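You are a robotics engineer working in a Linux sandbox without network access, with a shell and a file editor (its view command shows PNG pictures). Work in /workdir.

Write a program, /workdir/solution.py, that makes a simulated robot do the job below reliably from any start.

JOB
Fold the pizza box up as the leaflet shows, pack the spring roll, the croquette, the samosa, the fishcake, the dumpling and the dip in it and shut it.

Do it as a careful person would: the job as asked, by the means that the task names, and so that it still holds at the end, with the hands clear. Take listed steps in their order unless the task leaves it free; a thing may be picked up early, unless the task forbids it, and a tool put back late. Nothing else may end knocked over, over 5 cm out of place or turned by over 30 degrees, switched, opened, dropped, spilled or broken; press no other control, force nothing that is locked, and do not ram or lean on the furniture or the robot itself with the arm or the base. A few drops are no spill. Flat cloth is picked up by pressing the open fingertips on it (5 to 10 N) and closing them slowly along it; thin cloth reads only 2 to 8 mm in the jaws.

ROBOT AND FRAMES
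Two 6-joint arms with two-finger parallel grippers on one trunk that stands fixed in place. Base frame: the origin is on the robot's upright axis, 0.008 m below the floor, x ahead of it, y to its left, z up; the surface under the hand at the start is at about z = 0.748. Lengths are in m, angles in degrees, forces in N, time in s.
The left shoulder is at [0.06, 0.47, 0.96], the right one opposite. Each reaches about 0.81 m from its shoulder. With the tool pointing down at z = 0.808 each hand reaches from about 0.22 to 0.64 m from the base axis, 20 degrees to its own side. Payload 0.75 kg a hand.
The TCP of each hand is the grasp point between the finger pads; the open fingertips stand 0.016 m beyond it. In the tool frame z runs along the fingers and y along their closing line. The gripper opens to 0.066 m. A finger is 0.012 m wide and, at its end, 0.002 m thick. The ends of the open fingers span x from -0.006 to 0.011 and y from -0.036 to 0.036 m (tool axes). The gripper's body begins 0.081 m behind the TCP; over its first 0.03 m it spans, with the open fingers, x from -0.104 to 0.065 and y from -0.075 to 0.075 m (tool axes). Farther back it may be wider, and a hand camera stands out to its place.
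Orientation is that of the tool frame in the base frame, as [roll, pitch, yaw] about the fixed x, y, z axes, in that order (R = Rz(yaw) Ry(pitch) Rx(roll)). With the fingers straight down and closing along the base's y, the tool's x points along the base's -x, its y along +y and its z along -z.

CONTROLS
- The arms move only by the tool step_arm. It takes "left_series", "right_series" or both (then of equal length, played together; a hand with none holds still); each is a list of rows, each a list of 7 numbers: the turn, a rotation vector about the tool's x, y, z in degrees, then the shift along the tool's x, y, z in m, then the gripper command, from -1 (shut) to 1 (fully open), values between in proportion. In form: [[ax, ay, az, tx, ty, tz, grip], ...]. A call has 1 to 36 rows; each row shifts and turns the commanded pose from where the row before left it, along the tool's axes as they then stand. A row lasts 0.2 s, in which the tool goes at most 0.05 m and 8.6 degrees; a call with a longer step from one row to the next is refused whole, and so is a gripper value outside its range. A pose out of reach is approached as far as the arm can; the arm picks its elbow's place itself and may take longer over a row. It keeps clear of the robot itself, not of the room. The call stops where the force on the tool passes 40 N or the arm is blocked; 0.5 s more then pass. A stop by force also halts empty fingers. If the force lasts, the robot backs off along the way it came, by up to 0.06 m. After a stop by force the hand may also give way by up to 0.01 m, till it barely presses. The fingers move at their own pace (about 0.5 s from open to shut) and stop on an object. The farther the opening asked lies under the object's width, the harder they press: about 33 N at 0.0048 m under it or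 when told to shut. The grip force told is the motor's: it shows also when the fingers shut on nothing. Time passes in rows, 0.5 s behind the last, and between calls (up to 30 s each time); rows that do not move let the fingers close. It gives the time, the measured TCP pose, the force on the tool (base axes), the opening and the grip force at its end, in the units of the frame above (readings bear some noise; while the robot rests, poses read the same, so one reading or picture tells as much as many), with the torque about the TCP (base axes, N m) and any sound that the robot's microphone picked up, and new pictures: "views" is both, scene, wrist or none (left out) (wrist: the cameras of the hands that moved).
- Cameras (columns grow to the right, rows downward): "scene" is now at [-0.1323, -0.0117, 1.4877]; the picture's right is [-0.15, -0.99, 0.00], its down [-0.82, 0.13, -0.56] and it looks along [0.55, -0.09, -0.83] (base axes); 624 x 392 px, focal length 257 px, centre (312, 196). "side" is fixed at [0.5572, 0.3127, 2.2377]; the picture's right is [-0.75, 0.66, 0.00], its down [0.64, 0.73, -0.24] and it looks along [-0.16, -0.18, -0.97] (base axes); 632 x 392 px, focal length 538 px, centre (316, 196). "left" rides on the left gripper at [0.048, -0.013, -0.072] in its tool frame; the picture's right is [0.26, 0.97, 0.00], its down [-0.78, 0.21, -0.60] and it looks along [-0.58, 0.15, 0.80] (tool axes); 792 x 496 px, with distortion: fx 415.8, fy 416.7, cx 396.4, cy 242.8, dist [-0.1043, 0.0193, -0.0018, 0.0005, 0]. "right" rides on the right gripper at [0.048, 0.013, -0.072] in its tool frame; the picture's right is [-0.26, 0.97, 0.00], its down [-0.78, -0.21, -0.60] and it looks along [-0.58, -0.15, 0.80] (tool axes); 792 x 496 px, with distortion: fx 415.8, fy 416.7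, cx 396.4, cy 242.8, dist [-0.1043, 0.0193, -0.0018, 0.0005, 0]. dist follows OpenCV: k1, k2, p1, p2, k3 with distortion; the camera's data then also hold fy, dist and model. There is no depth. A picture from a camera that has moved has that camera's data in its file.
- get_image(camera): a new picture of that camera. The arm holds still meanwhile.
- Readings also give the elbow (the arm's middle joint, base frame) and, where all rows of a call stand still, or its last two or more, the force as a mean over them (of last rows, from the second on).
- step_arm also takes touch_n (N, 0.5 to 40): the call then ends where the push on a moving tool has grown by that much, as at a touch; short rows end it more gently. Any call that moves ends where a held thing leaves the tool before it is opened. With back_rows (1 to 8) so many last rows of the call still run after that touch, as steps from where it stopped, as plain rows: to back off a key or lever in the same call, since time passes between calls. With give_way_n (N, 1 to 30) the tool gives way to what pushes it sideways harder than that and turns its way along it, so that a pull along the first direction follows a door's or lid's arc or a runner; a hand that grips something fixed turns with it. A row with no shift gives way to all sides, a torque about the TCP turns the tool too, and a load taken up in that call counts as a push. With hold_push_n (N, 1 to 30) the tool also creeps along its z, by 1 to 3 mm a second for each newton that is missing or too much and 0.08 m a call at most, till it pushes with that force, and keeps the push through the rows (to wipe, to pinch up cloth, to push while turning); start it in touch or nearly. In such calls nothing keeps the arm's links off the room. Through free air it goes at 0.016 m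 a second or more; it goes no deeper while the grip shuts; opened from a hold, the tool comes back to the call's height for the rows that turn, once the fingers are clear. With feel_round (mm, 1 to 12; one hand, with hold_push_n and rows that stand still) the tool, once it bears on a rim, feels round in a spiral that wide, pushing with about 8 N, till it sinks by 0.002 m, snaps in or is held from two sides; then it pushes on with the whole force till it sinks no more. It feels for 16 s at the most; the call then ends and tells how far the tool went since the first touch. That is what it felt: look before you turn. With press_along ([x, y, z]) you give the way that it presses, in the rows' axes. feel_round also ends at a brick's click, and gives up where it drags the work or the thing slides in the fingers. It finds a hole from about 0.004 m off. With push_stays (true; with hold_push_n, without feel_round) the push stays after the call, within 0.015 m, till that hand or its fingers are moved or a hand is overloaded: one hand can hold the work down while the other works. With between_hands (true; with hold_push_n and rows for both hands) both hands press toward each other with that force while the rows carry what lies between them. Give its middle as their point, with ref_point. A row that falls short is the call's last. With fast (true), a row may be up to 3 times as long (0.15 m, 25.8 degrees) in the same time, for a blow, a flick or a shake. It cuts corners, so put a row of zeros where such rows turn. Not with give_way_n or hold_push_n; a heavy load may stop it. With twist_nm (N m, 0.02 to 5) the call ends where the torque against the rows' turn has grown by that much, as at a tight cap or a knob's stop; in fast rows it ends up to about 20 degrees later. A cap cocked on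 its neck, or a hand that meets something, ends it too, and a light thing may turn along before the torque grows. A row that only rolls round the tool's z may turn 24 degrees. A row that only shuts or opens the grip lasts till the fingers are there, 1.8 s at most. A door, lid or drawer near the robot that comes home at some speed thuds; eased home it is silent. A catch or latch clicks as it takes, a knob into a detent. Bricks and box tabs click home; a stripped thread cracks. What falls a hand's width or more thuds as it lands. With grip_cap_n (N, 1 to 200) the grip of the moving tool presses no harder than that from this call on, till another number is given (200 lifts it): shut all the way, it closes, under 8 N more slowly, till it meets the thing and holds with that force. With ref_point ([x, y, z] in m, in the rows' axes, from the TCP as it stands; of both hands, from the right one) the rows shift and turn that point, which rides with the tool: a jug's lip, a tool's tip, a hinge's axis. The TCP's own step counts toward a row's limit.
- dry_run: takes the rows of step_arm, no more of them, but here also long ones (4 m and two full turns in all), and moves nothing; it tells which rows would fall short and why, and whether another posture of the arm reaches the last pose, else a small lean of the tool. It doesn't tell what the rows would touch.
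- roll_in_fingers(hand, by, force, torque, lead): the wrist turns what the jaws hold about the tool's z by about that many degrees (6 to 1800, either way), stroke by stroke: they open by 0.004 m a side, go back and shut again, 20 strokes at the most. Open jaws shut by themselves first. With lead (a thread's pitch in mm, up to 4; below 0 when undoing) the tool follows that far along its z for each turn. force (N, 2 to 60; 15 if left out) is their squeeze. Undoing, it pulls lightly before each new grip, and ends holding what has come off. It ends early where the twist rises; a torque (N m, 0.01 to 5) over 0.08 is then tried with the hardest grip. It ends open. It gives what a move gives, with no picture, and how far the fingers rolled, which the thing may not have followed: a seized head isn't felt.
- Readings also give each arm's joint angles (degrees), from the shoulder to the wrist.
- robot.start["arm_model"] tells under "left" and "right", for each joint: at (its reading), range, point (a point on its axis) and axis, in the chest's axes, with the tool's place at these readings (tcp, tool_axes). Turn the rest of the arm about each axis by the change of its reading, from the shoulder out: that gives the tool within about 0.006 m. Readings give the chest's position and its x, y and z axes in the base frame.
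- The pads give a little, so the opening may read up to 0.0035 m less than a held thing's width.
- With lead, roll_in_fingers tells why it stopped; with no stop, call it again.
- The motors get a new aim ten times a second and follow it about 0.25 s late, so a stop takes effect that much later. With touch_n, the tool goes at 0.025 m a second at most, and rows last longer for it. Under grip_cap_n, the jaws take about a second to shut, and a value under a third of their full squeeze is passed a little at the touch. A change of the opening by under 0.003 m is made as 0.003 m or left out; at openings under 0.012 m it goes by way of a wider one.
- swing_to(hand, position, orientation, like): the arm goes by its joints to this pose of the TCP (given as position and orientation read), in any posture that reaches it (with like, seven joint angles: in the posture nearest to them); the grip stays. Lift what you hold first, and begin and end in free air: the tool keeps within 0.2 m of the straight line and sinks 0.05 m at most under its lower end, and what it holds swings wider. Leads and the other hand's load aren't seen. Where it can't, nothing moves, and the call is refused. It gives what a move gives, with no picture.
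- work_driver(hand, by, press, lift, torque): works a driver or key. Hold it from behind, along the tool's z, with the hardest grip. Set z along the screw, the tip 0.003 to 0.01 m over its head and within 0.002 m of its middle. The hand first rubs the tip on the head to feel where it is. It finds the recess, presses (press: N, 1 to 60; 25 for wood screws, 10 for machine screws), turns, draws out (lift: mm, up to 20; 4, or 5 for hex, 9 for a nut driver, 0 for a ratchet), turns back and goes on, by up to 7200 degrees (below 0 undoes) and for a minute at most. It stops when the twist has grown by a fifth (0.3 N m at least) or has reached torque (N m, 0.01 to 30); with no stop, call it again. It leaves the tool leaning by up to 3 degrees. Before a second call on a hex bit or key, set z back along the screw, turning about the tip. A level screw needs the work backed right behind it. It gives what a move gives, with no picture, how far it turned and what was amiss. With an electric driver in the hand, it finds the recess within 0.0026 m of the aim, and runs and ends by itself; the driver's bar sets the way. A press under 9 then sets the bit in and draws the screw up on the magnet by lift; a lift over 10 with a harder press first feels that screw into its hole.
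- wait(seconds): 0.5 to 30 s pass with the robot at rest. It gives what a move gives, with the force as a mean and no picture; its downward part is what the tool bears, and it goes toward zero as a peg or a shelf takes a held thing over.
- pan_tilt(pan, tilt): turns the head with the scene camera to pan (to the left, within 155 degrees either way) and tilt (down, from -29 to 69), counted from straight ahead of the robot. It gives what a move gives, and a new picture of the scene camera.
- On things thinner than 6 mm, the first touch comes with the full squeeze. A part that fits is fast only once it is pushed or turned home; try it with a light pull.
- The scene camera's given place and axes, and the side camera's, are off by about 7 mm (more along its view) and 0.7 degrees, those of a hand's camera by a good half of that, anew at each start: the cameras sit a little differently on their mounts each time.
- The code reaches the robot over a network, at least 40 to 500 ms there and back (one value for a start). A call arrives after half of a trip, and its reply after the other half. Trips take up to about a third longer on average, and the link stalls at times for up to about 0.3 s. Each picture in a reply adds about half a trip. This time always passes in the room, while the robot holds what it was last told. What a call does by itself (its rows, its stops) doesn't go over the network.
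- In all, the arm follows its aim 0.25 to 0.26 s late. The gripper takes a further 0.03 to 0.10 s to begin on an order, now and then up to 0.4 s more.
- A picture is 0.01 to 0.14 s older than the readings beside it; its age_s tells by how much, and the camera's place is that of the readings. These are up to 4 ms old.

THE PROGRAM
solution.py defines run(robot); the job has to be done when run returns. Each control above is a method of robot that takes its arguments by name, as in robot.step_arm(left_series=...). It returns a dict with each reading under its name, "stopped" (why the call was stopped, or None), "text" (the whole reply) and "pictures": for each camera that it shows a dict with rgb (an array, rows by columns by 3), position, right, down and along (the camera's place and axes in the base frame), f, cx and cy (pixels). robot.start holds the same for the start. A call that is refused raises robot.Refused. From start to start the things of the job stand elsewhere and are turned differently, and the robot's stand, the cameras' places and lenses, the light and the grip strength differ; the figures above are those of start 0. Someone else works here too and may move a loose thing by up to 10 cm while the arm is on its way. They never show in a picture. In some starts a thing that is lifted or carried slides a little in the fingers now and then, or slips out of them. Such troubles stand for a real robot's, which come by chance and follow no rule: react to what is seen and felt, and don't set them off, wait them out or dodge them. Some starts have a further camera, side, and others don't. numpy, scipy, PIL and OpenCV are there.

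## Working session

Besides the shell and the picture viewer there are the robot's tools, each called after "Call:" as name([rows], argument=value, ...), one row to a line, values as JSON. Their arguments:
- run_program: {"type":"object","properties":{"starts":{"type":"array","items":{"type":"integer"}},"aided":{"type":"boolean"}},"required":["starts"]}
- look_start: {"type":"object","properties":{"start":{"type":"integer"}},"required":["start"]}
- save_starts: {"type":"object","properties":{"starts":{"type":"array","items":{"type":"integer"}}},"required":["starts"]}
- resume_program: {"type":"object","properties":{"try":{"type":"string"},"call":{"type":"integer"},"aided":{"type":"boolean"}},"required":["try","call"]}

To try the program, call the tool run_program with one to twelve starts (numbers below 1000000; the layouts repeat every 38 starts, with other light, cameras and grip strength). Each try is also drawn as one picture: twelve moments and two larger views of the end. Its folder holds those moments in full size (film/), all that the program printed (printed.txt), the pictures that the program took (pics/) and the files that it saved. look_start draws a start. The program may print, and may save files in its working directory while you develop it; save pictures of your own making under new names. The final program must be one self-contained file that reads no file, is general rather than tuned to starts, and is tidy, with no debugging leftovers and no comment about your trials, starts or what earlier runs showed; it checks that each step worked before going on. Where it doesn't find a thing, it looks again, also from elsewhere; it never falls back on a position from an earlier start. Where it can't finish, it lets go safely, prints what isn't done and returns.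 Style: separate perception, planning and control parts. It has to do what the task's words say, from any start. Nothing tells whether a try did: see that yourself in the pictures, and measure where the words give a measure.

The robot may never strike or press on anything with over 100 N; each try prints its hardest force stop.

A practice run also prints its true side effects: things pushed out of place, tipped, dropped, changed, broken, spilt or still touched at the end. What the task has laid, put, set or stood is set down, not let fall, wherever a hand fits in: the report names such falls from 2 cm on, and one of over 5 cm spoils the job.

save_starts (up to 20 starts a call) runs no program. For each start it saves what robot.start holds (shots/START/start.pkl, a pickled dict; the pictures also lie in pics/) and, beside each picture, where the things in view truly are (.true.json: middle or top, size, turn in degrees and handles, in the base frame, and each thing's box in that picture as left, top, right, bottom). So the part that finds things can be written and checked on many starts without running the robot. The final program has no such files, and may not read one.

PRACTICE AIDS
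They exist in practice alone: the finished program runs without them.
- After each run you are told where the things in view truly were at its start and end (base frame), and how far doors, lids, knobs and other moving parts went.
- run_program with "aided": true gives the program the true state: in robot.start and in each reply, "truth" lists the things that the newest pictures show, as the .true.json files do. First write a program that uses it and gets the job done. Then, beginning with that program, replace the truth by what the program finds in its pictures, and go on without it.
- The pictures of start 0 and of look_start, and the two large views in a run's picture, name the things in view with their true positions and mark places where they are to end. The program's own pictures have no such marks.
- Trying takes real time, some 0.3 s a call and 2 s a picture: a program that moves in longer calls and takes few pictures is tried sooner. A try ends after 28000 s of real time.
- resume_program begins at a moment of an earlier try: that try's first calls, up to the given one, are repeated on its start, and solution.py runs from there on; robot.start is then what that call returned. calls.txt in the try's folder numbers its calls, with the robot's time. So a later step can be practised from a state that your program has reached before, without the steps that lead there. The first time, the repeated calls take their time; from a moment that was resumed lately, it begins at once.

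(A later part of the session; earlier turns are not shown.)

```bash
cd /workdir; cat src/g_fold.py
```

```text
# ===========================================================================
# Control: folding the tray
# ===========================================================================

def attempts(is_done, complaint, count=3):
    """Counts off attempts till the work is done."""
    for attempt in range(count):
        if is_done():
            return
        yield attempt
    if not is_done():
        raise Setback(complaint)


def bends(bench, name, wanted):
    """Counts off attempts till a crease keeps the wanted angle; after repeated ones a little less will do."""
    for allowance in 0, 0, 3:
        if bench.box.angles[name] > wanted - allowance:
            return
        yield allowance
    if bench.box.angles[name] < wanted - 10:
        raise Setback(f"the {name} does not stay folded")


def pry_once(bench, way):
    """One fingertip pins the card by the crease; the other presses on the panel's edge and lifts it as the hand leans."""
    arm, name = bench.arms[way.side], way.pose.args[0]
    angle, crease = bench.box.angles[name], Box(bench.box.frame).crease(name, 0)
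    span = PANELS[name].width * np.cos(np.radians(angle)) + CARD / 2 * np.sin(np.radians(angle))
    inside = min(0.062 - span, 0.015 if angle < 20 else FULL_GAP)
    pose, pin = partial(way.pose, bench.box), arm.finger_toward(-crease[:3, 0])
    leans = np.arange(24, 40, 2)
    ease = bench.planner.ease(way.side, pose(inside, -PRESS_DEPTH, leans, 0.056), FULL_GAP, bench.planner.things())
    squeeze, push = (7, -12 * Z) if name in EARS else (14, -17 * Z - 3 * crease[:3, 0])

    def lean_to(lean, width, **options):
        """As the panel rises the card slips under the pin, so the hand goes out to meet the crease."""
        slip = np.interp(lean, (12, 32), (0, 0.012 * (name in SIDES)))
        arm.move(*[pose(inside - slip, arm.fingertip(pin)[2] - crease[2, 3], lean, width)] * 3, degrees=2.5, finger=pin, **options)

    bench.doubt = {name: (max(angle - 15, 0), angle + 50)}
    lean = -5.5 if angle < 12 else -1
    arm.move(pose(inside, 0.05, lean, FULL_GAP), pose(inside, 0.0135, lean, FULL_GAP), gap=FULL_GAP)
    arm.settle()
    if angle < 12:  # the outer fingertip has to lie as low as it can, so it feels for the table first
        arm.move(pose(inside, 0.005, lean, FULL_GAP), metres=0.005)
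        arm.stay(push=-6 * Z, finger=-pin)
        table, lean = arm.fingertip(-pin)[2], 0
        arm.move(*[pose(inside, table + CARD - crease[2, 3], lean, FULL_GAP)] * 3, degrees=3, push=push, finger=pin)
        for wanted in 0.0012, -0.0003:
            lean -= np.degrees((arm.fingertip(-pin)[2] - table - wanted) / FULL_GAP)
            lean_to(lean, FULL_GAP)
    else:
        arm.move(pose(inside, CARD / 2, lean, FULL_GAP), metres=0.005)
        arm.press(push, pin)
    lean_to(lean, FULL_GAP - 0.005, gap=FULL_GAP - 0.016, squeeze=squeeze)
    st=lambda:'[%d g%.1f f%.0f F%d]'%(lean,arm.gap*1e3,bench.rig.reply[arm.side+'_finger_force'],bench.rig.reply[arm.side+'_wrist_force'][2]) #DBG
    s=st() #DBG
    for lean in np.linspace(lean, max(leans[ease > 0], default=22), 6)[1:]:
        lean_to(lean, arm.gap - 0.001, gap=max(arm.gap - 0.01, inside + 0.014), squeeze=squeeze,
                push=push * np.interp(lean, (13, 30), (1, 0.65)))
        s+=st() #DBG
    bench.rig.wait(10)
    dbg(s); snap(arm.side) #DBG
    lean_to(lean, arm.gap, push=-5 * Z)
    lean_to(lean, FULL_GAP, gap=FULL_GAP)
    arm.move(*[shift(z=0.004) @ arm.aim] * 2, push=0)
    arm.move(pose(inside, 0.06, 0, FULL_GAP), bench.box.frame @ way.keys[0])
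    bench.look(arm)


def pry_up(bench, side):
    """Lifts a side off the table; each time its crease keeps a little more of the bend."""
    for _ in attempts(lambda: side in standing_sides(bench.box), f"the {side} would not come up", 10):
        ear = max(carried_by([side]) - {side}, key=bench.box.angles.get)
        if bench.box.angles[side] > 7:
            task = pry_task(side)
        else:
            task = ear_root_task(ear) if bench.box.angles[ear] > 12 else ear_lift_task(side)
        pry_once(bench, bench.get_ready(task)[0])


def overfold(arm, pose, start, top, seconds):
    """Card springs back, so a crease is held well beyond square for a while."""
    arm.move(*pose(np.linspace(start, top, int((top - start) / 6) + 2)), degrees=8)
    if arm.gap < EMPTY_GAP:
        raise Setback("the card slipped out of the jaws")
    arm.rig.wait(seconds)
    snap(arm.side,'scene',OTHER[arm.side]) #DBG
    arm.move(*pose(np.linspace(top, 93, 10)), degrees=8)
    arm.let_go(0.03)
    arm.back_off(0.045)


def fold_sides(bench):
    for name in bench.planner.sides_in_order():
        for _ in bends(bench, name, 72):
            pry_up(bench, name)
            way, = bench.get_ready(side_fold_task(name))
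            arm = bench.arms[way.side]
            bench.doubt = {name: (20, 110)}
            bench.grip_side(way, SIDE_GRIP)
            overfold(arm, partial(way.pose, bench.box, radius=SIDE_GRIP), 90, OVERFOLD[name], 20)
            bench.expect(dict.fromkeys(carried_by([name]), 0) | {name: 85})
            bench.look(arm)


def twist(bench, way, name, box, seconds):
    """Grips an upright panel from above and turns it about its crease, which then lies as in the given box."""
    arm, angle = bench.arms[way.side], bench.box.angles[name]
    aside = shift(*place(way.pose(bench.box, angle)) - place(way.pose(box, angle)))
    arm.move(*aside @ way.pose(box, angle, back=[0.04, 0]), gap=way.gap)
    arm.settle()
    arm.grip_card()
    overfold(arm, partial(way.pose, box), angle, OVERFOLD[name], seconds)
    bench.expect({name: 90})
    bench.look(arm)


def fold_ears(bench):
    for name in EARS:
        side = PANELS[name].parent
        for _ in bends(bench, name, 84 if "back" in name else 75):
            way, _ = bench.get_ready(ear_task(name, *rounded_angles(bench.box, [name])))
            bench.doubt = {side: (74, 96), name: (0, 130)}
            twist(bench, way, name, bench.box.folded({side: 90}), 20)


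def roll_front_over(bench, wedge):
    """Shut fingers lift the front; opened, one curls it over the ears while the other stands the wall up."""
    arm, pose = bench.arms[wedge.side], partial(wedge.pose, bench.box)
    bench.slip_under(arm, pose([-0.222, -0.207], 0.005, [32, 38]), 0.4, -3.2)
    snap('right') #DBG
    arm.move(*pose([-0.192, -0.175, -0.15], [0.022, 0.043, 0.063], 40), metres=0.008)
    snap('right') #DBG
    arm.move(pose(-0.15, 0.063, 43, -0.026), gap=0.052, metres=0.012)
    arm.move(*pose([-0.119, -0.092, -0.071, -0.069], [0.075, 0.076, 0.069, 0.049], 43, -0.026), metres=0.006)
    snap('right') #DBG
    curl = inverse(bench.box.frame) @ arm.aim
    bench.expect({"front wall": 90, "wall top": 68, "inner wall": 12})
    bench.release_hold()
    bench.glance(bench.arms[OTHER[wedge.side]])
    if not is_near(bench.box.frame @ curl, arm.aim, 0.008):
        arm.move(bench.box.frame @ curl, metres=0.004)
        bench.glance(bench.arms[OTHER[wedge.side]])


def pinch_front(bench, pinch):
    """The hand pinches the inner wall ever lower against the front wall, and so also feels where that stands."""
    arm, helper, box = bench.arms[pinch.side], bench.arms[OTHER[pinch.side]], bench.box

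    def astride(gap, z, lean=0):
        return pinch.pose(box, -HALF_LENGTH - 0.002, z, lean, gap / 2)

    bench.travel(arm, astride(0.043, 0.085), pinch.gap)
    arm.settle()
    arm.move(astride(0.043, 0.052), metres=0.008)
    for gap, z in (0.043, 0.05), (0.04, 0.036), (0.035, 0.025), (0.031, 0.014), (0.029, 0.007), (0.022, 0.007):
        arm.move(*[astride(gap, z)] * 3, gap=gap, squeeze=FULL_SQUEEZE if z < 0.01 else 15, push=-5 * Z * (z > 0.02), finger=0)
        snap('left') #DBG
    helper.back_off(0.09)
    for _ in attempts(lambda: arm.gap < 0.0093, "the inner wall does not come up to the front wall", 6):
        # Rocking lets the inner wall rise as its tabs scrape over the floor.
        arm.move(astride(0.016, 0.009, 6), *[astride(0.011, 0.009)] * 4, degrees=1.5, gap=0)
        snap('left') #DBG
    # In a light pinch the tabs sink into the mouths of their slots.
    arm.stay(5, gap=arm.gap - 0.0008)
    snap('left') #DBG
    arm.stay(5, push=-12 * Z)
    snap('left') #DBG
    bench.expect(dict.fromkeys(FRONT, 90))
    bench.rest(helper)
    snap('left') #DBG
    _, face, _ = apply(inverse(box.frame), arm.fingertip(arm.finger_toward(-box.frame[:3, 1])))[0]
    bench.world.update_box(bench.box.placed(box.frame @ shift(y=face + HALF_LENGTH + 0.001)))
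    arm.let_go(FULL_GAP)
    arm.move(pinch.pose(bench.box, -0.085, 0.1, 0), metres=0.012)
    snap('left') #DBG


def press_tabs_in(bench, way):
    arm, pose = bench.arms[way.side], partial(way.pose, bench.box, lean=0)
    bench.travel(arm, bench.box.frame @ way.keys[0], 0)
    for aside, newtons in (0, 20), (0.003, 24), (-0.003, 24):
        arm.move(pose(WALL_TOP_EDGE + aside, 0.061))
        arm.settle()
        arm.move(pose(WALL_TOP_EDGE + aside, 0.054), metres=0.004)
        arm.press(-12 * Z)
        arm.stay(5, push=-newtons * Z)
        snap('left') #DBG
        arm.stay(4, push=0)
        arm.move(pose(WALL_TOP_EDGE + aside, 0.085))
        if bench.rig.clicks:
            return


def fold_front(bench):
    """The front is locked once its tabs have been heard to click."""
    for _ in attempts(lambda: bench.rig.clicks, "the tabs of the front wall do not click in"):
        wedge, _, pinch, press = bench.get_ready(front_task())
        bench.doubt = dict.fromkeys(FRONT, (0, 90))
        roll_front_over(bench, wedge)
        pinch_front(bench, pinch)
        press_tabs_in(bench, press)
        if not bench.rig.clicks:
            bench.stand_back(bench.arms[pinch.side])
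    bench.expect(dict.fromkeys(SIDES + EARS[:2] + FRONT, 90))
    bench.doubt = {}
```

```bash
cd /workdir; cat src/d_plan.py
```

```text
# ===========================================================================
# Planning: hand poses against the box
# ===========================================================================
# A spin of 1 or -1 picks one of the two ways round that the hand can take the same grip.

def pry_pose(name, along, skew, spin, box, inside, height, lean, gap):
    """One fingertip stands so far inside a crease; the other reaches out over the panel and is raised by the lean."""
    return (Box(box.frame).crease(name, 0) @ shift(-inside, along, height) @ turn(-Y, lean) @ turn(Z, skew) @ shift(gap / 2)
            @ axes(-Z, spin * Y))


def grip_pose(name, along, pitch, spin, box, angle, radius, back=0.0):
    """The jaws lie on both faces of a panel folded by the angle; the fingers point at the crease, less the pitch.

    Where a wing is folded far, the hand leans away from the lid to leave the inner finger room.
    """
    lean = np.interp(angle, (120, 165), (0, -18 * np.sign(along) * (name in WINGS)))
    return box.crease(name, angle) @ shift(radius, along) @ turn(X, lean) @ turn(Z, pitch) @ shift(back) @ axes(-X, spin * Y)


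def poke_pose(x, roll, box, y, z, lean, offset=0.0):
    """The hand leans toward the front about a point of the box frame; the jaws' middle lies the offset behind it."""
    return box.frame @ shift(x, y, z) @ turn(X, lean) @ shift(y=offset) @ turn(Z, roll) @ DOWN


def lid_point(wall, lid, reach):
    """y and z, in the box frame, of a point on the lid's outer face at a distance from its crease."""
    return place(BLANK.folded({"back wall": wall}).crease("lid", lid) @ shift(reach, 0, -CARD))[..., 1:].T


SIGHT = 18  # degrees off the fingers' direction at which a hand's camera has its clearest view


def viewpoint(target, heading, tilt, distance):
    """Hand pose from which its camera looks at the target."""
    return (shift(*target) @ turn(Z, heading) @ turn(-Y, tilt + SIGHT) @ shift(z=distance) @ turn(Y, SIGHT) @ DOWN
            @ shift(*-place(CAMERA_MOUNT["left"]) * (1, 0, 1)))


def rest_poses(side, target):
    """Hand poses out of the other arm's way, with the target in sight."""
    spots = SHOULDER[side] + np.array([(0.23, -0.04, 0.08), (0.21, -0.04, 0.17), (0.16, 0.13, 0.17)]) * (1, SIGN[side], 1)
    x, y, z = (target - spots - 0.09 * Z).T
    heading, tilt = np.degrees([np.arctan2(y, x), np.arctan2(np.hypot(x, y), -z)])
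    return flat_pose(*spots.T, heading) @ turn(-Y, np.clip(tilt - SIGHT, 0, 35)) @ DOWN


def survey_poses(side, variant):
    spots = {"left": [(0.3, 0.2, 0), (0.34, 0.28, 60), (0.3, 0.42, 0), (0.34, 0.45, -90)],
             "right": [(0.26, -0.16, 0), (0.29, -0.35, 40), (0.39, -0.36, 90)]}
    x, y, yaw = np.transpose(spots[side])
    return flat_pose(x, y, 1.04 + 0.012 * variant, yaw + 6 * variant) @ DOWN


# ===========================================================================
# Planning: the ways in which each piece of work can be done
# ===========================================================================
# A task is a list of options. An option is a tuple of ways that are all needed, the working hand's first.

BLANK = Box(SAME)
TRAY = BLANK.folded(dict.fromkeys(SIDES + EARS + FRONT, 90))
OVERFOLD = dict.fromkeys(SIDES, 141) | dict.fromkeys(EARS, 160) | dict.fromkeys(WINGS, 172)
SIDE_GRIP = 0.019  # how near to a side's crease the fingertips have to be for the jaws to bend it
PRESS_DEPTH = 0.02  # how far below the fingertips the command of a pressing hand lies


class Way:
    """One hand's part in a task.

    It has a pose function and, in the box frame, key poses (the first in free air), points that the card sweeps,
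    and points that need the table under them.
    A hand that holds the box still does so at the second key pose, pressing down with some newtons.
    """

    def __init__(self, side, pose, keys, gap, cost=0.0, sweep=(), footing=(), press=0):
        self.side, self.pose, self.keys, self.gap, self.cost, self.press = side, pose, np.array(keys), gap, cost, press
        self.sweep, self.footing = np.reshape(sweep, (-1, 3)), np.reshape(footing, (-1, 3))


def sweep_of(box, name, angles):
    """Points that the card passes through as a crease is folded."""
    return np.vstack([apply(box.folded({name: np.array(angles)}).panel_frame(part), at_height(PANELS[part].outline, 0))
                      .reshape(-1, 3) for part in carried_by([name])])


def side_by_side(works, holds):
    """Those pairs of a working and a holding way whose hands keep clear of each other."""
    def apart(work, hold):
        spans = hand_balls(work.keys, work.gap)[:, :, None] - hand_balls(hold.keys[1], hold.gap)
        return (np.linalg.norm(spans, axis=-1) - HAND_BALLS[:, 3] - HAND_BALLS[:, 3:]).min()

    return [(work, hold) for work, hold in product(works, holds) if work.side != hold.side and apart(work, hold) > 0.015]


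@cache
def pry_task(name, alongs=(0, -0.04, 0.04, -0.07, 0.07), skew=0):
    options = []
    for side, along, spin in product(HANDS, alongs, (1, -1)):
        pose = partial(pry_pose, name, along, skew, spin)
        keys = [pose(BLANK, *key, FULL_GAP) for key in
                ((-0.02, 0.095, -8), (0.012, 0.05, -5), (0.012, -0.008, -5), (0.012, -PRESS_DEPTH, 0), (0.012, -PRESS_DEPTH, 30))]
        pin = place(pose(BLANK, 0.012, 0, 0, 0))
        options.append((Way(side, pose, keys, FULL_GAP, 2 * abs(along), sweep_of(BLANK, name, [30]), pin),))
    return options


def ear_root_task(ear):
    """Ways to pry a side up at the root of an ear, whose raised edge gives the finger a better hold.

    The hand stands askew, so that its other finger keeps out of the slit beside the ear.
    """
    side = PANELS[ear].parent
    end = PANELS[ear].crease[:3, 0] @ PANELS[side].crease[:3, 1]
    return pry_task(side, (0.1 * end,), 9 * end)


@cache
def ear_lift_task(side):
    return [lift + pry for ear in EARS if PANELS[ear].parent == side
            for lift, pry in product(pry_task(ear, (0,)), ear_root_task(ear))]


@cache
def side_fold_task(name):
    options = []
    for side, along, pitch, spin in product(HANDS, (0, -0.05, 0.05), (0, -20, 20), (1, -1)):
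        pose = partial(grip_pose, name, along, pitch, spin)
        keys = [*shift(0.015 * SIGN[name.split()[0]]) @ pose(BLANK, 90, [0.075, SIDE_GRIP]),
                *pose(BLANK, [85, 110, OVERFOLD[name]], SIDE_GRIP)]
        options.append((Way(side, pose, keys, FULL_GAP, abs(along) + abs(pitch) / 200),))
    return options


@cache
def carry_ways(name):
    ways = []
    for side, along, pitch, spin in product(HANDS, (0, -0.05, 0.05), (0, -30, 30), (1, -1)):
        pose = partial(grip_pose, name, along, pitch, spin)
        ways.append(Way(side, pose, pose(BLANK, 88, 0.025, [0.055, 0]), 0.045, abs(along) + abs(pitch) / 300))
    return ways


@cache
def pin_ways():
    """Ways to hold the blank still by pressing on a part that lies flat."""
    ways = []
    for side, y, lean in (("right", -0.125, 50), ("right", -0.135, 30), ("right", -0.19, 45), ("right", -0.2, 25),
                          ("left", 0.2, -25), ("left", 0.3, 0)):
        for x, roll in product((-0.07, 0, 0.07), (0, 90, 180, 270)):
            pose = partial(poke_pose, x, roll, y=y, lean=lean)
            ways.append(Way(side, pose, pose(BLANK, z=[0.05, CARD, -0.01]), 0.0, footing=(x, y, 0), press=8))
    return ways


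def twist_ways(box, name, start, sides, radius, height, slants):
    """Ways to grip an upright panel from above, at a height over the middle of its crease, and turn it."""
    up = PANELS[name].crease[:3, 1] @ PANELS[PANELS[name].parent].crease[:3, 0]
    ways = []
    for side, (rank, slant), spin in product(sides, enumerate(slants), (1, -1)):
        pose = partial(grip_pose, name, up * height, up * (90 - slant), spin, radius=radius)
        keys = [pose(box, start, back=0.045), *pose(box, np.linspace(start, OVERFOLD[name], 7))]
        ways.append(Way(side, pose, keys, 0.035 if name in WINGS else 0.045, rank / 20))
    return ways


@cache
def ear_task(name, start=0):
    return side_by_side(twist_ways(TRAY, name, start, HANDS, 0.04, 0.005, [0]), pin_ways())


def poke_ways(side, xs, rolls, keys, gap, sweep=(), footing=()):
    poses = [partial(poke_pose, x, roll) for x, roll in product(xs, rolls)]
    return [Way(side, pose, [pose(BLANK, *key) for key in keys], gap, 2 * abs(pose.args[0] - xs[0]), sweep, footing)
            for pose in poses]


@cache
def slide_ways():
    keys = [(0.07, 0.07, 0), (0.07, -0.008, 0)]
    return [way for side in HANDS
            for way in poke_ways(side, (0, -0.04, 0.04), (0, 180), keys, FULL_GAP, footing=(-0.04, 0.1, 0))]


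STANDING = 50  # the angle from which a side can be gripped from above


def standing_sides(box):
    return [name for name in SIDES if box.angles[name] > STANDING]


def moving_ways(box):
    """Ways to take the box by a side, clear of the lid; while no side stands, to press on the blank."""
    lid = [solid for name, solid in zip(PANELS, box.placed(SAME).solids) if name in carried_by(["lid"])]
    return [way for name in standing_sides(box) for way in carry_ways(name)
            if min((solid.distance(hand_balls(way.keys, way.gap)) - HAND_BALLS[:, 3]).min() for solid in lid) > 0.01
            ] or slide_ways()


def hold_ways(side, name, ys, pitches, press):
    """Ways to hold the tray down by a side, the hand leaning toward the front by the pitch."""
    ways, s = [], SIGN[name.split()[0]]
    for y, pitch, spin in product(ys, pitches, (1, -1)):
        pose = partial(grip_pose, name, y * s, -pitch * s, spin)
        keys = [*pose(BLANK, 90, 0.03, [0.08, 0]), pose(BLANK, 90, 0.015)]
        ways.append(Way(side, pose, keys, 0.04, abs(y - ys[0]) + abs(pitch - pitches[0]) / 200, press=press))
    return ways


WALL_TOP_EDGE = -0.1003  # y of the crease above the inner wall


@cache
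def front_task():
    """The right hand rolls the front over while the left one holds the tray; then that one pinches and presses it home."""
    options = []
    for name, roll in zip(SIDES, (0, 180)):
        x = 0.068 * SIGN[name.split()[0]]
        wedges = poke_ways("right", [x], [roll], [(-0.228, 0.06, 30), (-0.222, 0.005, 32), (-0.207, 0.005, 38),
                                                  (-0.069, 0.045, 43, -0.026)], 0.0)
        pinches = poke_ways("left", [-x], [roll], [(-0.087, 0.085, 0), (-0.103, 0.006, 0)], 0.055)
        presses = poke_ways("left", (0, -0.04, 0.04), (90, 270), [(WALL_TOP_EDGE, 0.1, 0), (WALL_TOP_EDGE, 0.03, 0)], 0.0)
        options += product(wedges, hold_ways("left", name, (0.04, 0), (0, -20, -35), 12), pinches, presses)
    return options


@cache
def tray_ways():
    return [way for name in SIDES for way in hold_ways("right", name, [-0.05], (35, 25, 45), 15)]


def lid_at(box, wall, lid):
    return box.folded({"back wall": wall, "lid": lid})


def behind_lid(wall, lid, flap):
    """y, z and lean of shut fingers that get under the lid's edge, stand it up and go down behind it."""
    edge = PANELS["lid"].width + PANELS["lid flap"].width * max(np.cos(np.radians(flap)), 0)
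    totals = np.linspace(max(wall + lid - 8, 2), max(wall + lid - 8, 93), 10)
    y, z = lid_point(wall, totals - wall, np.linspace(edge - 0.016, 0.185, 10))
    leans = np.interp(totals, (0, 25), (-42, -60))
    crease_y, crease_z = lid_point(wall, 90, 0)
    return [(y[0] + 0.04, max(z[0] + 0.02, 0.07), leans[0]), *zip(y, z, leans),
            (crease_y - 0.003, crease_z + 0.06, -60), (crease_y + 0.022, 0.035, -55), (0.185, 0.005, -48)]


BACK_WALL_PUSH = [(0.138, 0.005, -48), (0.137, 0.02, -48), (0.123, 0.032, -48), (0.11, 0.036, -48)]


def back_wall_ways(wall, lid, flap, xs=(0, -0.05, 0.05), more_keys=()):
    keys = [*behind_lid(wall, lid, flap), *BACK_WALL_PUSH, *more_keys]
    return poke_ways("left", xs, (0, 180), keys[:1] + keys[1:11:3] + keys[11:], 0.0,
                     sweep_of(TRAY.folded({"back wall": wall, "lid flap": flap}), "lid", np.linspace(lid, 90 - wall, 8)))


@cache
def back_wall_task(wall=0, lid=0, flap=0):
    return list(product(back_wall_ways(wall, lid, flap), tray_ways()))


@cache
def wing_task(name, wall=35, lid=5, start=0):
    return list(product(twist_ways(lid_at(TRAY, wall, lid), name, start, ["left"], 0.037, 0.054, (15, 10, 5, 0, -10)),
                        tray_ways()))


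FLAP_FOLD = [(18, 22, 90), (18, 22, 125), (18, 22, 90), (25, 33, 78)]  # angles of back wall, lid and flap


@cache
def flap_task(wall=35, lid=5, flap=0):
    wall, lid, flap = np.transpose([(wall, lid, flap)] * 2 + FLAP_FOLD + FLAP_FOLD[-1:])
    works = []
    for along, pitch, spin in product((0, -0.04, 0.04), (0, -15, 15), (1, -1)):
        pose = partial(grip_pose, "lid flap", along, pitch, spin, radius=0.025)
        keys = pose(lid_at(TRAY, wall, lid), flap, back=np.r_[0.045, np.zeros(len(flap) - 2), 0.045])
        works.append(Way("left", pose, keys, 0.05, 2 * abs(along) + abs(pitch) / 150))
    return list(product(works, tray_ways()))


LID_PUSH = [(0.123, 0.034, -70), (0.11, 0.036, -68), (0.11, 0.036, -36), (0.11, 0.036, -34)]  # the lower of the open fingers
BOX_STOP = [(-0.135, 0.1, 50), (-0.122, 0.042, 50), (-0.112, 0.042, 50)]
FLAP_TUCK = [(58, 25, 0.062), (74, 25, 0.062), (75, 32, 0.036), (83.5, 33, 0.03), (84, 15, 0.032), (84.5, 15, 0.06)]
LID_HOME = (90, 20, 0.06)


def tuck_key(lid, lean, gap):
    """One fingertip lies on the lid, at that angle, near its edge; the other hangs over the edge, before the flap."""
    return *lid_point(90, lid, 0.172), lean, -gap / 2


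@cache
def closing_task(wall=30, lid=5, flap=75):
    """The left hand pushes the lid over from behind while the right one stops the box and then tucks the flap in."""
    pushes = back_wall_ways(wall, lid, flap, [0], [(*key, -FULL_GAP / 2) for key in LID_PUSH])
    tucks = [tuck_key(*key) for key in (*FLAP_TUCK, LID_HOME)]
    return list(product(pushes, poke_ways("right", [0], (0, 180), BOX_STOP + tucks, 0.0)))


@cache
def lid_press_task():
    return [(way,) for way in poke_ways("right", [0], (0, 180), [tuck_key(*FLAP_TUCK[0]), tuck_key(*LID_HOME)], FULL_GAP)]


@cache
def reach_task(slot):
    """The right hand, which can get at the foods, gets to a place in the box."""
    poses = [flat_pose(*slot, [0.08, 0.01], yaw) @ turn(-Y, 25) @ DOWN for yaw in (60, 90, 120)]
    return [(Way("right", None, keys, 0.05),) for keys in poses]


def folds_left(box):
    """The folding tasks that the box still needs, in their order."""
    needs = [(task(name), name, angle) for name in SIDES
             for task, angle in ((ear_lift_task, 7), (pry_task, STANDING), (side_fold_task, 68))]
    needs += [(ear_task(name), name, 60) for name in EARS]
    needs += [(front_task(), "front wall", 70), (back_wall_task(), "lid", 15)]
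    needs += [(wing_task(name), name, 60) for name in WINGS] + [(flap_task(), "lid flap", 60)]
    return [task for task, name, angle in needs if box.angles[name] < angle]


# ===========================================================================
# Planning: choosing ways, places for the box and routes for the arms
# ===========================================================================

def joint_margin(q):
    return np.minimum(q - JOINT_LOW, JOINT_HIGH - q).min(-1)


def joint_line(start, goal):
    return np.linspace(start, goal, int(np.max(abs(goal - start) / (3.5, 3.5, 5, 6, 6, 6))) + 2)[1:]


EASILY, BARELY = 0.12, -0.15  # merits that will do: as a rule, and where there is no better place


class Planner:
    """Rates poses by their ease: 1 with room to spare, 0 at the limit of the joints or of the free space."""

    def __init__(self, world, calibration):
        self.world, self.calibration = world, calibration

    def things(self):
        """What stands on the table besides the box, each with the distance to keep from it."""
        world = self.world
        return [(LEAFLET.at(world.leaflet), 0.015), (BOARD.at(world.board), 0.004)] + [
            (FOOD_SOLIDS[name].at(frame), 0.006) for name, frame in world.foods.items()]

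    @staticmethod
    def clearance(balls, things):
        """How much room an arm has to spare; its upper arm may come near the robot's body."""
        lower = len(BALL_RADII) - len(LINK_SHARES)
        spare = [(solid.distance(balls) - BALL_RADII).min(-1) - margin for solid, margin in things]
        spare += [(solid.distance(balls) - BALL_RADII)[..., :lower].min(-1) - 0.016 for solid in ROBOT_BODY]
        return np.min(spare, axis=0)

    def ease(self, side, poses, gap, things):
        q = joints_for(side, poses)
        balls = arm_balls(side, q, gap)
        lowest = (balls[..., 2] - BALL_RADII)[..., 2 * len(FINGER_BALLS):].min(-1)
        room = np.minimum(self.clearance(balls, things), lowest - np.minimum(self.world.table_height, poses[..., 2, 3]))
        return np.minimum(np.minimum(joint_margin(q - self.calibration.offsets[side]) / 10, 1), room / 0.02)

    def on_map(self, layer, points):
        return map_coordinates(self.world.table_map[layer], np.moveaxis(TABLE_GRID.cells(points), -1, 0), order=1, cval=-1)

    def card_room(self, points):
        """How far the card is from touching something."""
        solids = [*ROBOT_BODY, LEAFLET.at(self.world.leaflet), BOARD.at(self.world.board @ shift(z=0.02))]
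        return np.min([solid.distance(points).min(-1) for solid in solids], axis=0)

    def way_ease(self, way, frames):
        poses = frames[:, None] @ way.keys
        q = joints_for(way.side, poses)
        # The wrist must not come straight between two key poses either.
        least_bend = np.minimum(q[:, 1:, 4], q[:, :-1, 4]) * np.cos(np.radians(np.diff(q[..., 3]) / 2))
        margins = np.hstack([joint_margin(q - self.calibration.offsets[way.side]), least_bend - JOINT_LOW[4]])
        ease = np.minimum(margins.min(1) / 10, 1)
        ease[abs(np.diff(q, axis=1)).max((1, 2)) > 170] = -1
        able = ease > BARELY
        if able.any():
            poses = poses[able]
            limits = [self.ease(way.side, poses, way.gap, self.things()).min(1)]
            limits += list((self.on_map(0, apply(frames[able], way.footing)).T - 0.006) / 0.02)
            if len(way.sweep):
                limits.append((self.card_room(apply(frames[able], way.sweep)) - 0.004) / 0.015)
            ease[able] = np.min(limits, axis=0)
        return ease

    def rate(self, task, frames):
        """The merit of each option with the box at each frame; it is negative where the option can't be done."""
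        eases = {way: self.way_ease(way, frames) for way in set().union(*task)}
        return np.array([np.min([eases[way] for way in option], axis=0) * (1 - sum(way.cost for way in option))
                         for option in task])

    def choose(self, task, held=None, least=EASILY):
        """The best option with the box where it is, if possible one that keeps the held way; None without any."""
        merits = self.rate(task, self.world.box.frame[None])[:, 0]
        best = np.argmax(merits + [held in option and merit > 0.2 for option, merit in zip(task, merits)])
        return task[best] if merits[best] > least else None

    def sides_in_order(self):
        """The side that is begun or easier to get at comes first; the far one if the blank has to be moved anyway."""
        def readiness(name):
            merits = [self.rate(task(name), box.frame[None]).max() for task in (ear_lift_task, pry_task)]
            return box.angles[name] // 7 + max(min(merits), EASILY + 0.01 * (name == "far side"))

        box = self.world.box
        return sorted(SIDES, key=readiness, reverse=True)

    def box_room(self, frames):
        """How much room the box has to spare at each frame."""
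        box = self.world.box.placed(SAME)
        rim = np.flatnonzero(RIM_PARTS < len(PANELS))[::4]
        outline = np.vstack([moved(box.frames[RIM_PARTS[rim]], RIM_POINTS[rim]), sweep_of(box, "floor", [0])])
        outline = apply(frames, outline[(abs(outline[:, 0]) > 0.09) | (abs(outline[:, 1]) > 0.1)])
        floor = apply(frames, at_height(0.8 * PANELS["floor"].outline, 0))
        return np.min([self.card_room(outline) - 0.012, self.on_map(1, outline).min(-1) - 0.012,
                       self.on_map(0, floor).min(-1)], axis=0)

    def place_scores(self, tasks, frames, least):
        """A place has to serve the first task, and is the better the more of the following ones it serves too."""
        room, scores = self.box_room(frames), 0
        merit = np.where(room > 0, 0.5 + room / 0.02, -1)
        for rank, task in enumerate(tasks):
            able = merit > least
            if able.any():
                merit[able] = np.minimum(merit[able], self.rate(task, frames[able]).max(0))
            scores += np.where(merit > least, np.minimum(merit, 0.7) * (1 if rank else 3), 0 if rank else -np.inf)
        return scores

    def good_places(self, tasks, spacing, least):
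        """Steps in x, y and yaw to places for the tasks, the best and nearest first."""
        now = self.world.box.frame
        yaws = np.arange(-48, 49, spacing * 640) if standing_sides(self.world.box) else yaw_of(now)
        x, y, yaw = np.reshape(np.meshgrid(np.arange(0.25, 0.6, spacing), np.arange(-0.1, 0.45, 0.0125), yaws), (3, -1))
        frames = flat_pose(x, y, now[2, 3], yaw)
        steps = np.column_stack([x - now[0, 3], y - now[1, 3], yaw - yaw_of(now)])
        scores = -2 * np.hypot(steps[:, 0], steps[:, 1]) - abs(steps[:, 2]) / 200
        scores += np.concatenate([self.place_scores(tasks, frames[i:i + 1000], least) for i in range(0, len(frames), 1000)])
        return steps[np.argsort(-scores)[:min(np.isfinite(scores).sum(), 100)]]

    def find_move(self, tasks):
        """The way to move the box to a good place for the tasks, and its frames on the way there."""
        now, ways = self.world.box.frame, moving_ways(self.world.box)
        even = np.linspace(0, 1, 11)
        early, late = np.minimum(2 * even, 1), np.maximum(2 * even - 1, 0)
        timings = [(even, even, even), *product((late, early), (early, late), (even, early, late))]
        for spacing, least in (0.0125, EASILY), (0.00625, BARELY):
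            for step, timing in product(self.good_places(tasks, spacing, least + 0.1), timings):
                dx, dy, turned = step[:, None] * timing
                path = shift(dx, dy) @ now @ turn(Z, turned)
                room = self.box_room(path)
                if room.min() > min(room[0], -0.002) - 0.002:
                    merits = self.rate([(way,) for way in ways], path).min(1)
                    if merits.max() > least:
                        return ways[merits.argmax()], path
        raise Setback("there is no place to which the box can be moved for the next step")

    def route(self, side, start, goal, gap, other_balls):
        """Joint angles from start to goal that keep the arm clear of everything."""
        table = Solid(np.array([[0, 0, 1, -self.world.table_height]]))
        things = [(solid, 0) for solid in [table, *self.world.box.solids, *[solid for solid, _ in self.things()]]]

        def room(q):
            balls = arm_balls(side, q, gap)
            spans = cdist(balls.reshape(-1, 3), other_balls).reshape(*balls.shape[:-1], -1)
            return np.minimum(self.clearance(balls, things), ((spans - BALL_RADII).min(-1) - BALL_RADII).min(-1))

        ends = np.array([start, goal])
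        end_room = room(ends).min()
        if room(joint_line(start, goal)).min() > min(0.03, end_room - 0.001):
            return joint_line(start, goal)
        hands = forward(side, ends)
        away = shift(*0.1 * unit((place(hands) - place(self.world.box.frame)) * (1, 1, 0)).T)
        raised = [*shift(z=[0.03, 0.07, 0.12, 0.2, 0.3])[:, None] @ hands, *shift(z=[0.02, 0.2])[:, None] @ away @ hands,
                  hands @ shift(z=-0.07)]
        raised = joints_for(side, np.concatenate(raised))
        drawn_in = [np.r_[q[0], bend, q[3:]] for q in ends for bend in ((-20, 90), (-10, 60), (-25, 120))]
        nodes = np.vstack([ends, raised[joint_margin(raised) > 0], drawn_in])
        costs, least = np.zeros((2, len(nodes), len(nodes)))
        for i, j in combinations(range(len(nodes)), 2):
            rooms = room(joint_line(nodes[i], nodes[j]))
            costs[i, j] = np.sum(1 + (np.maximum(0.04 - rooms, 0) / 0.012) ** 4)
            least[i, j] = least[j, i] = rooms.min()
        _, toward_goal = shortest_path(costs, directed=False, indices=1, return_predecessors=True)
        path, node = [], 0
        while node != 1:
            if least[node, toward_goal[node]] < min(0.004, end_room) - 0.003:
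                raise Setback(f"the {side} arm has no free route")
            path += list(joint_line(nodes[node], nodes[toward_goal[node]]))
            node = toward_goal[node]
        return path

    def rest_pose(self, side):
        poses = rest_poses(side, place(self.world.box.frame))
        things = self.things() + [(solid, 0.01) for solid in self.world.box.solids]
        return poses[np.minimum(self.ease(side, poses, FULL_GAP, things), 0.5).argmax()]

    def viewpoints(self, side, targets, distance, tilts=(-15, 5, 25)):
        """Joint angles at which a hand's camera looks at one of the targets from free space."""
        heading, tilt = np.reshape(np.meshgrid(np.arange(0, 360, 30), tilts), (2, -1))
        poses = np.concatenate([viewpoint(target, heading, tilt, distance) for target in targets])
        things = self.things() + [(solid, 0.02) for solid in self.world.box.solids]
        return joints_for(side, poses[self.ease(side, poses, FULL_GAP, things) > 0.9])


def most_varied(stances, taken, count):
    """Picks joint angles that differ as much as can be from those taken and from each other."""
    picked = []
    while len(picked) < min(count, len(stances)):
        weights = np.array([1.5, 1.5, 1, 1.5, 1.5, 0.5])
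        picked.append(stances[cdist(stances * weights, (taken + picked) * weights).min(1).argmax()])
    return picked
```

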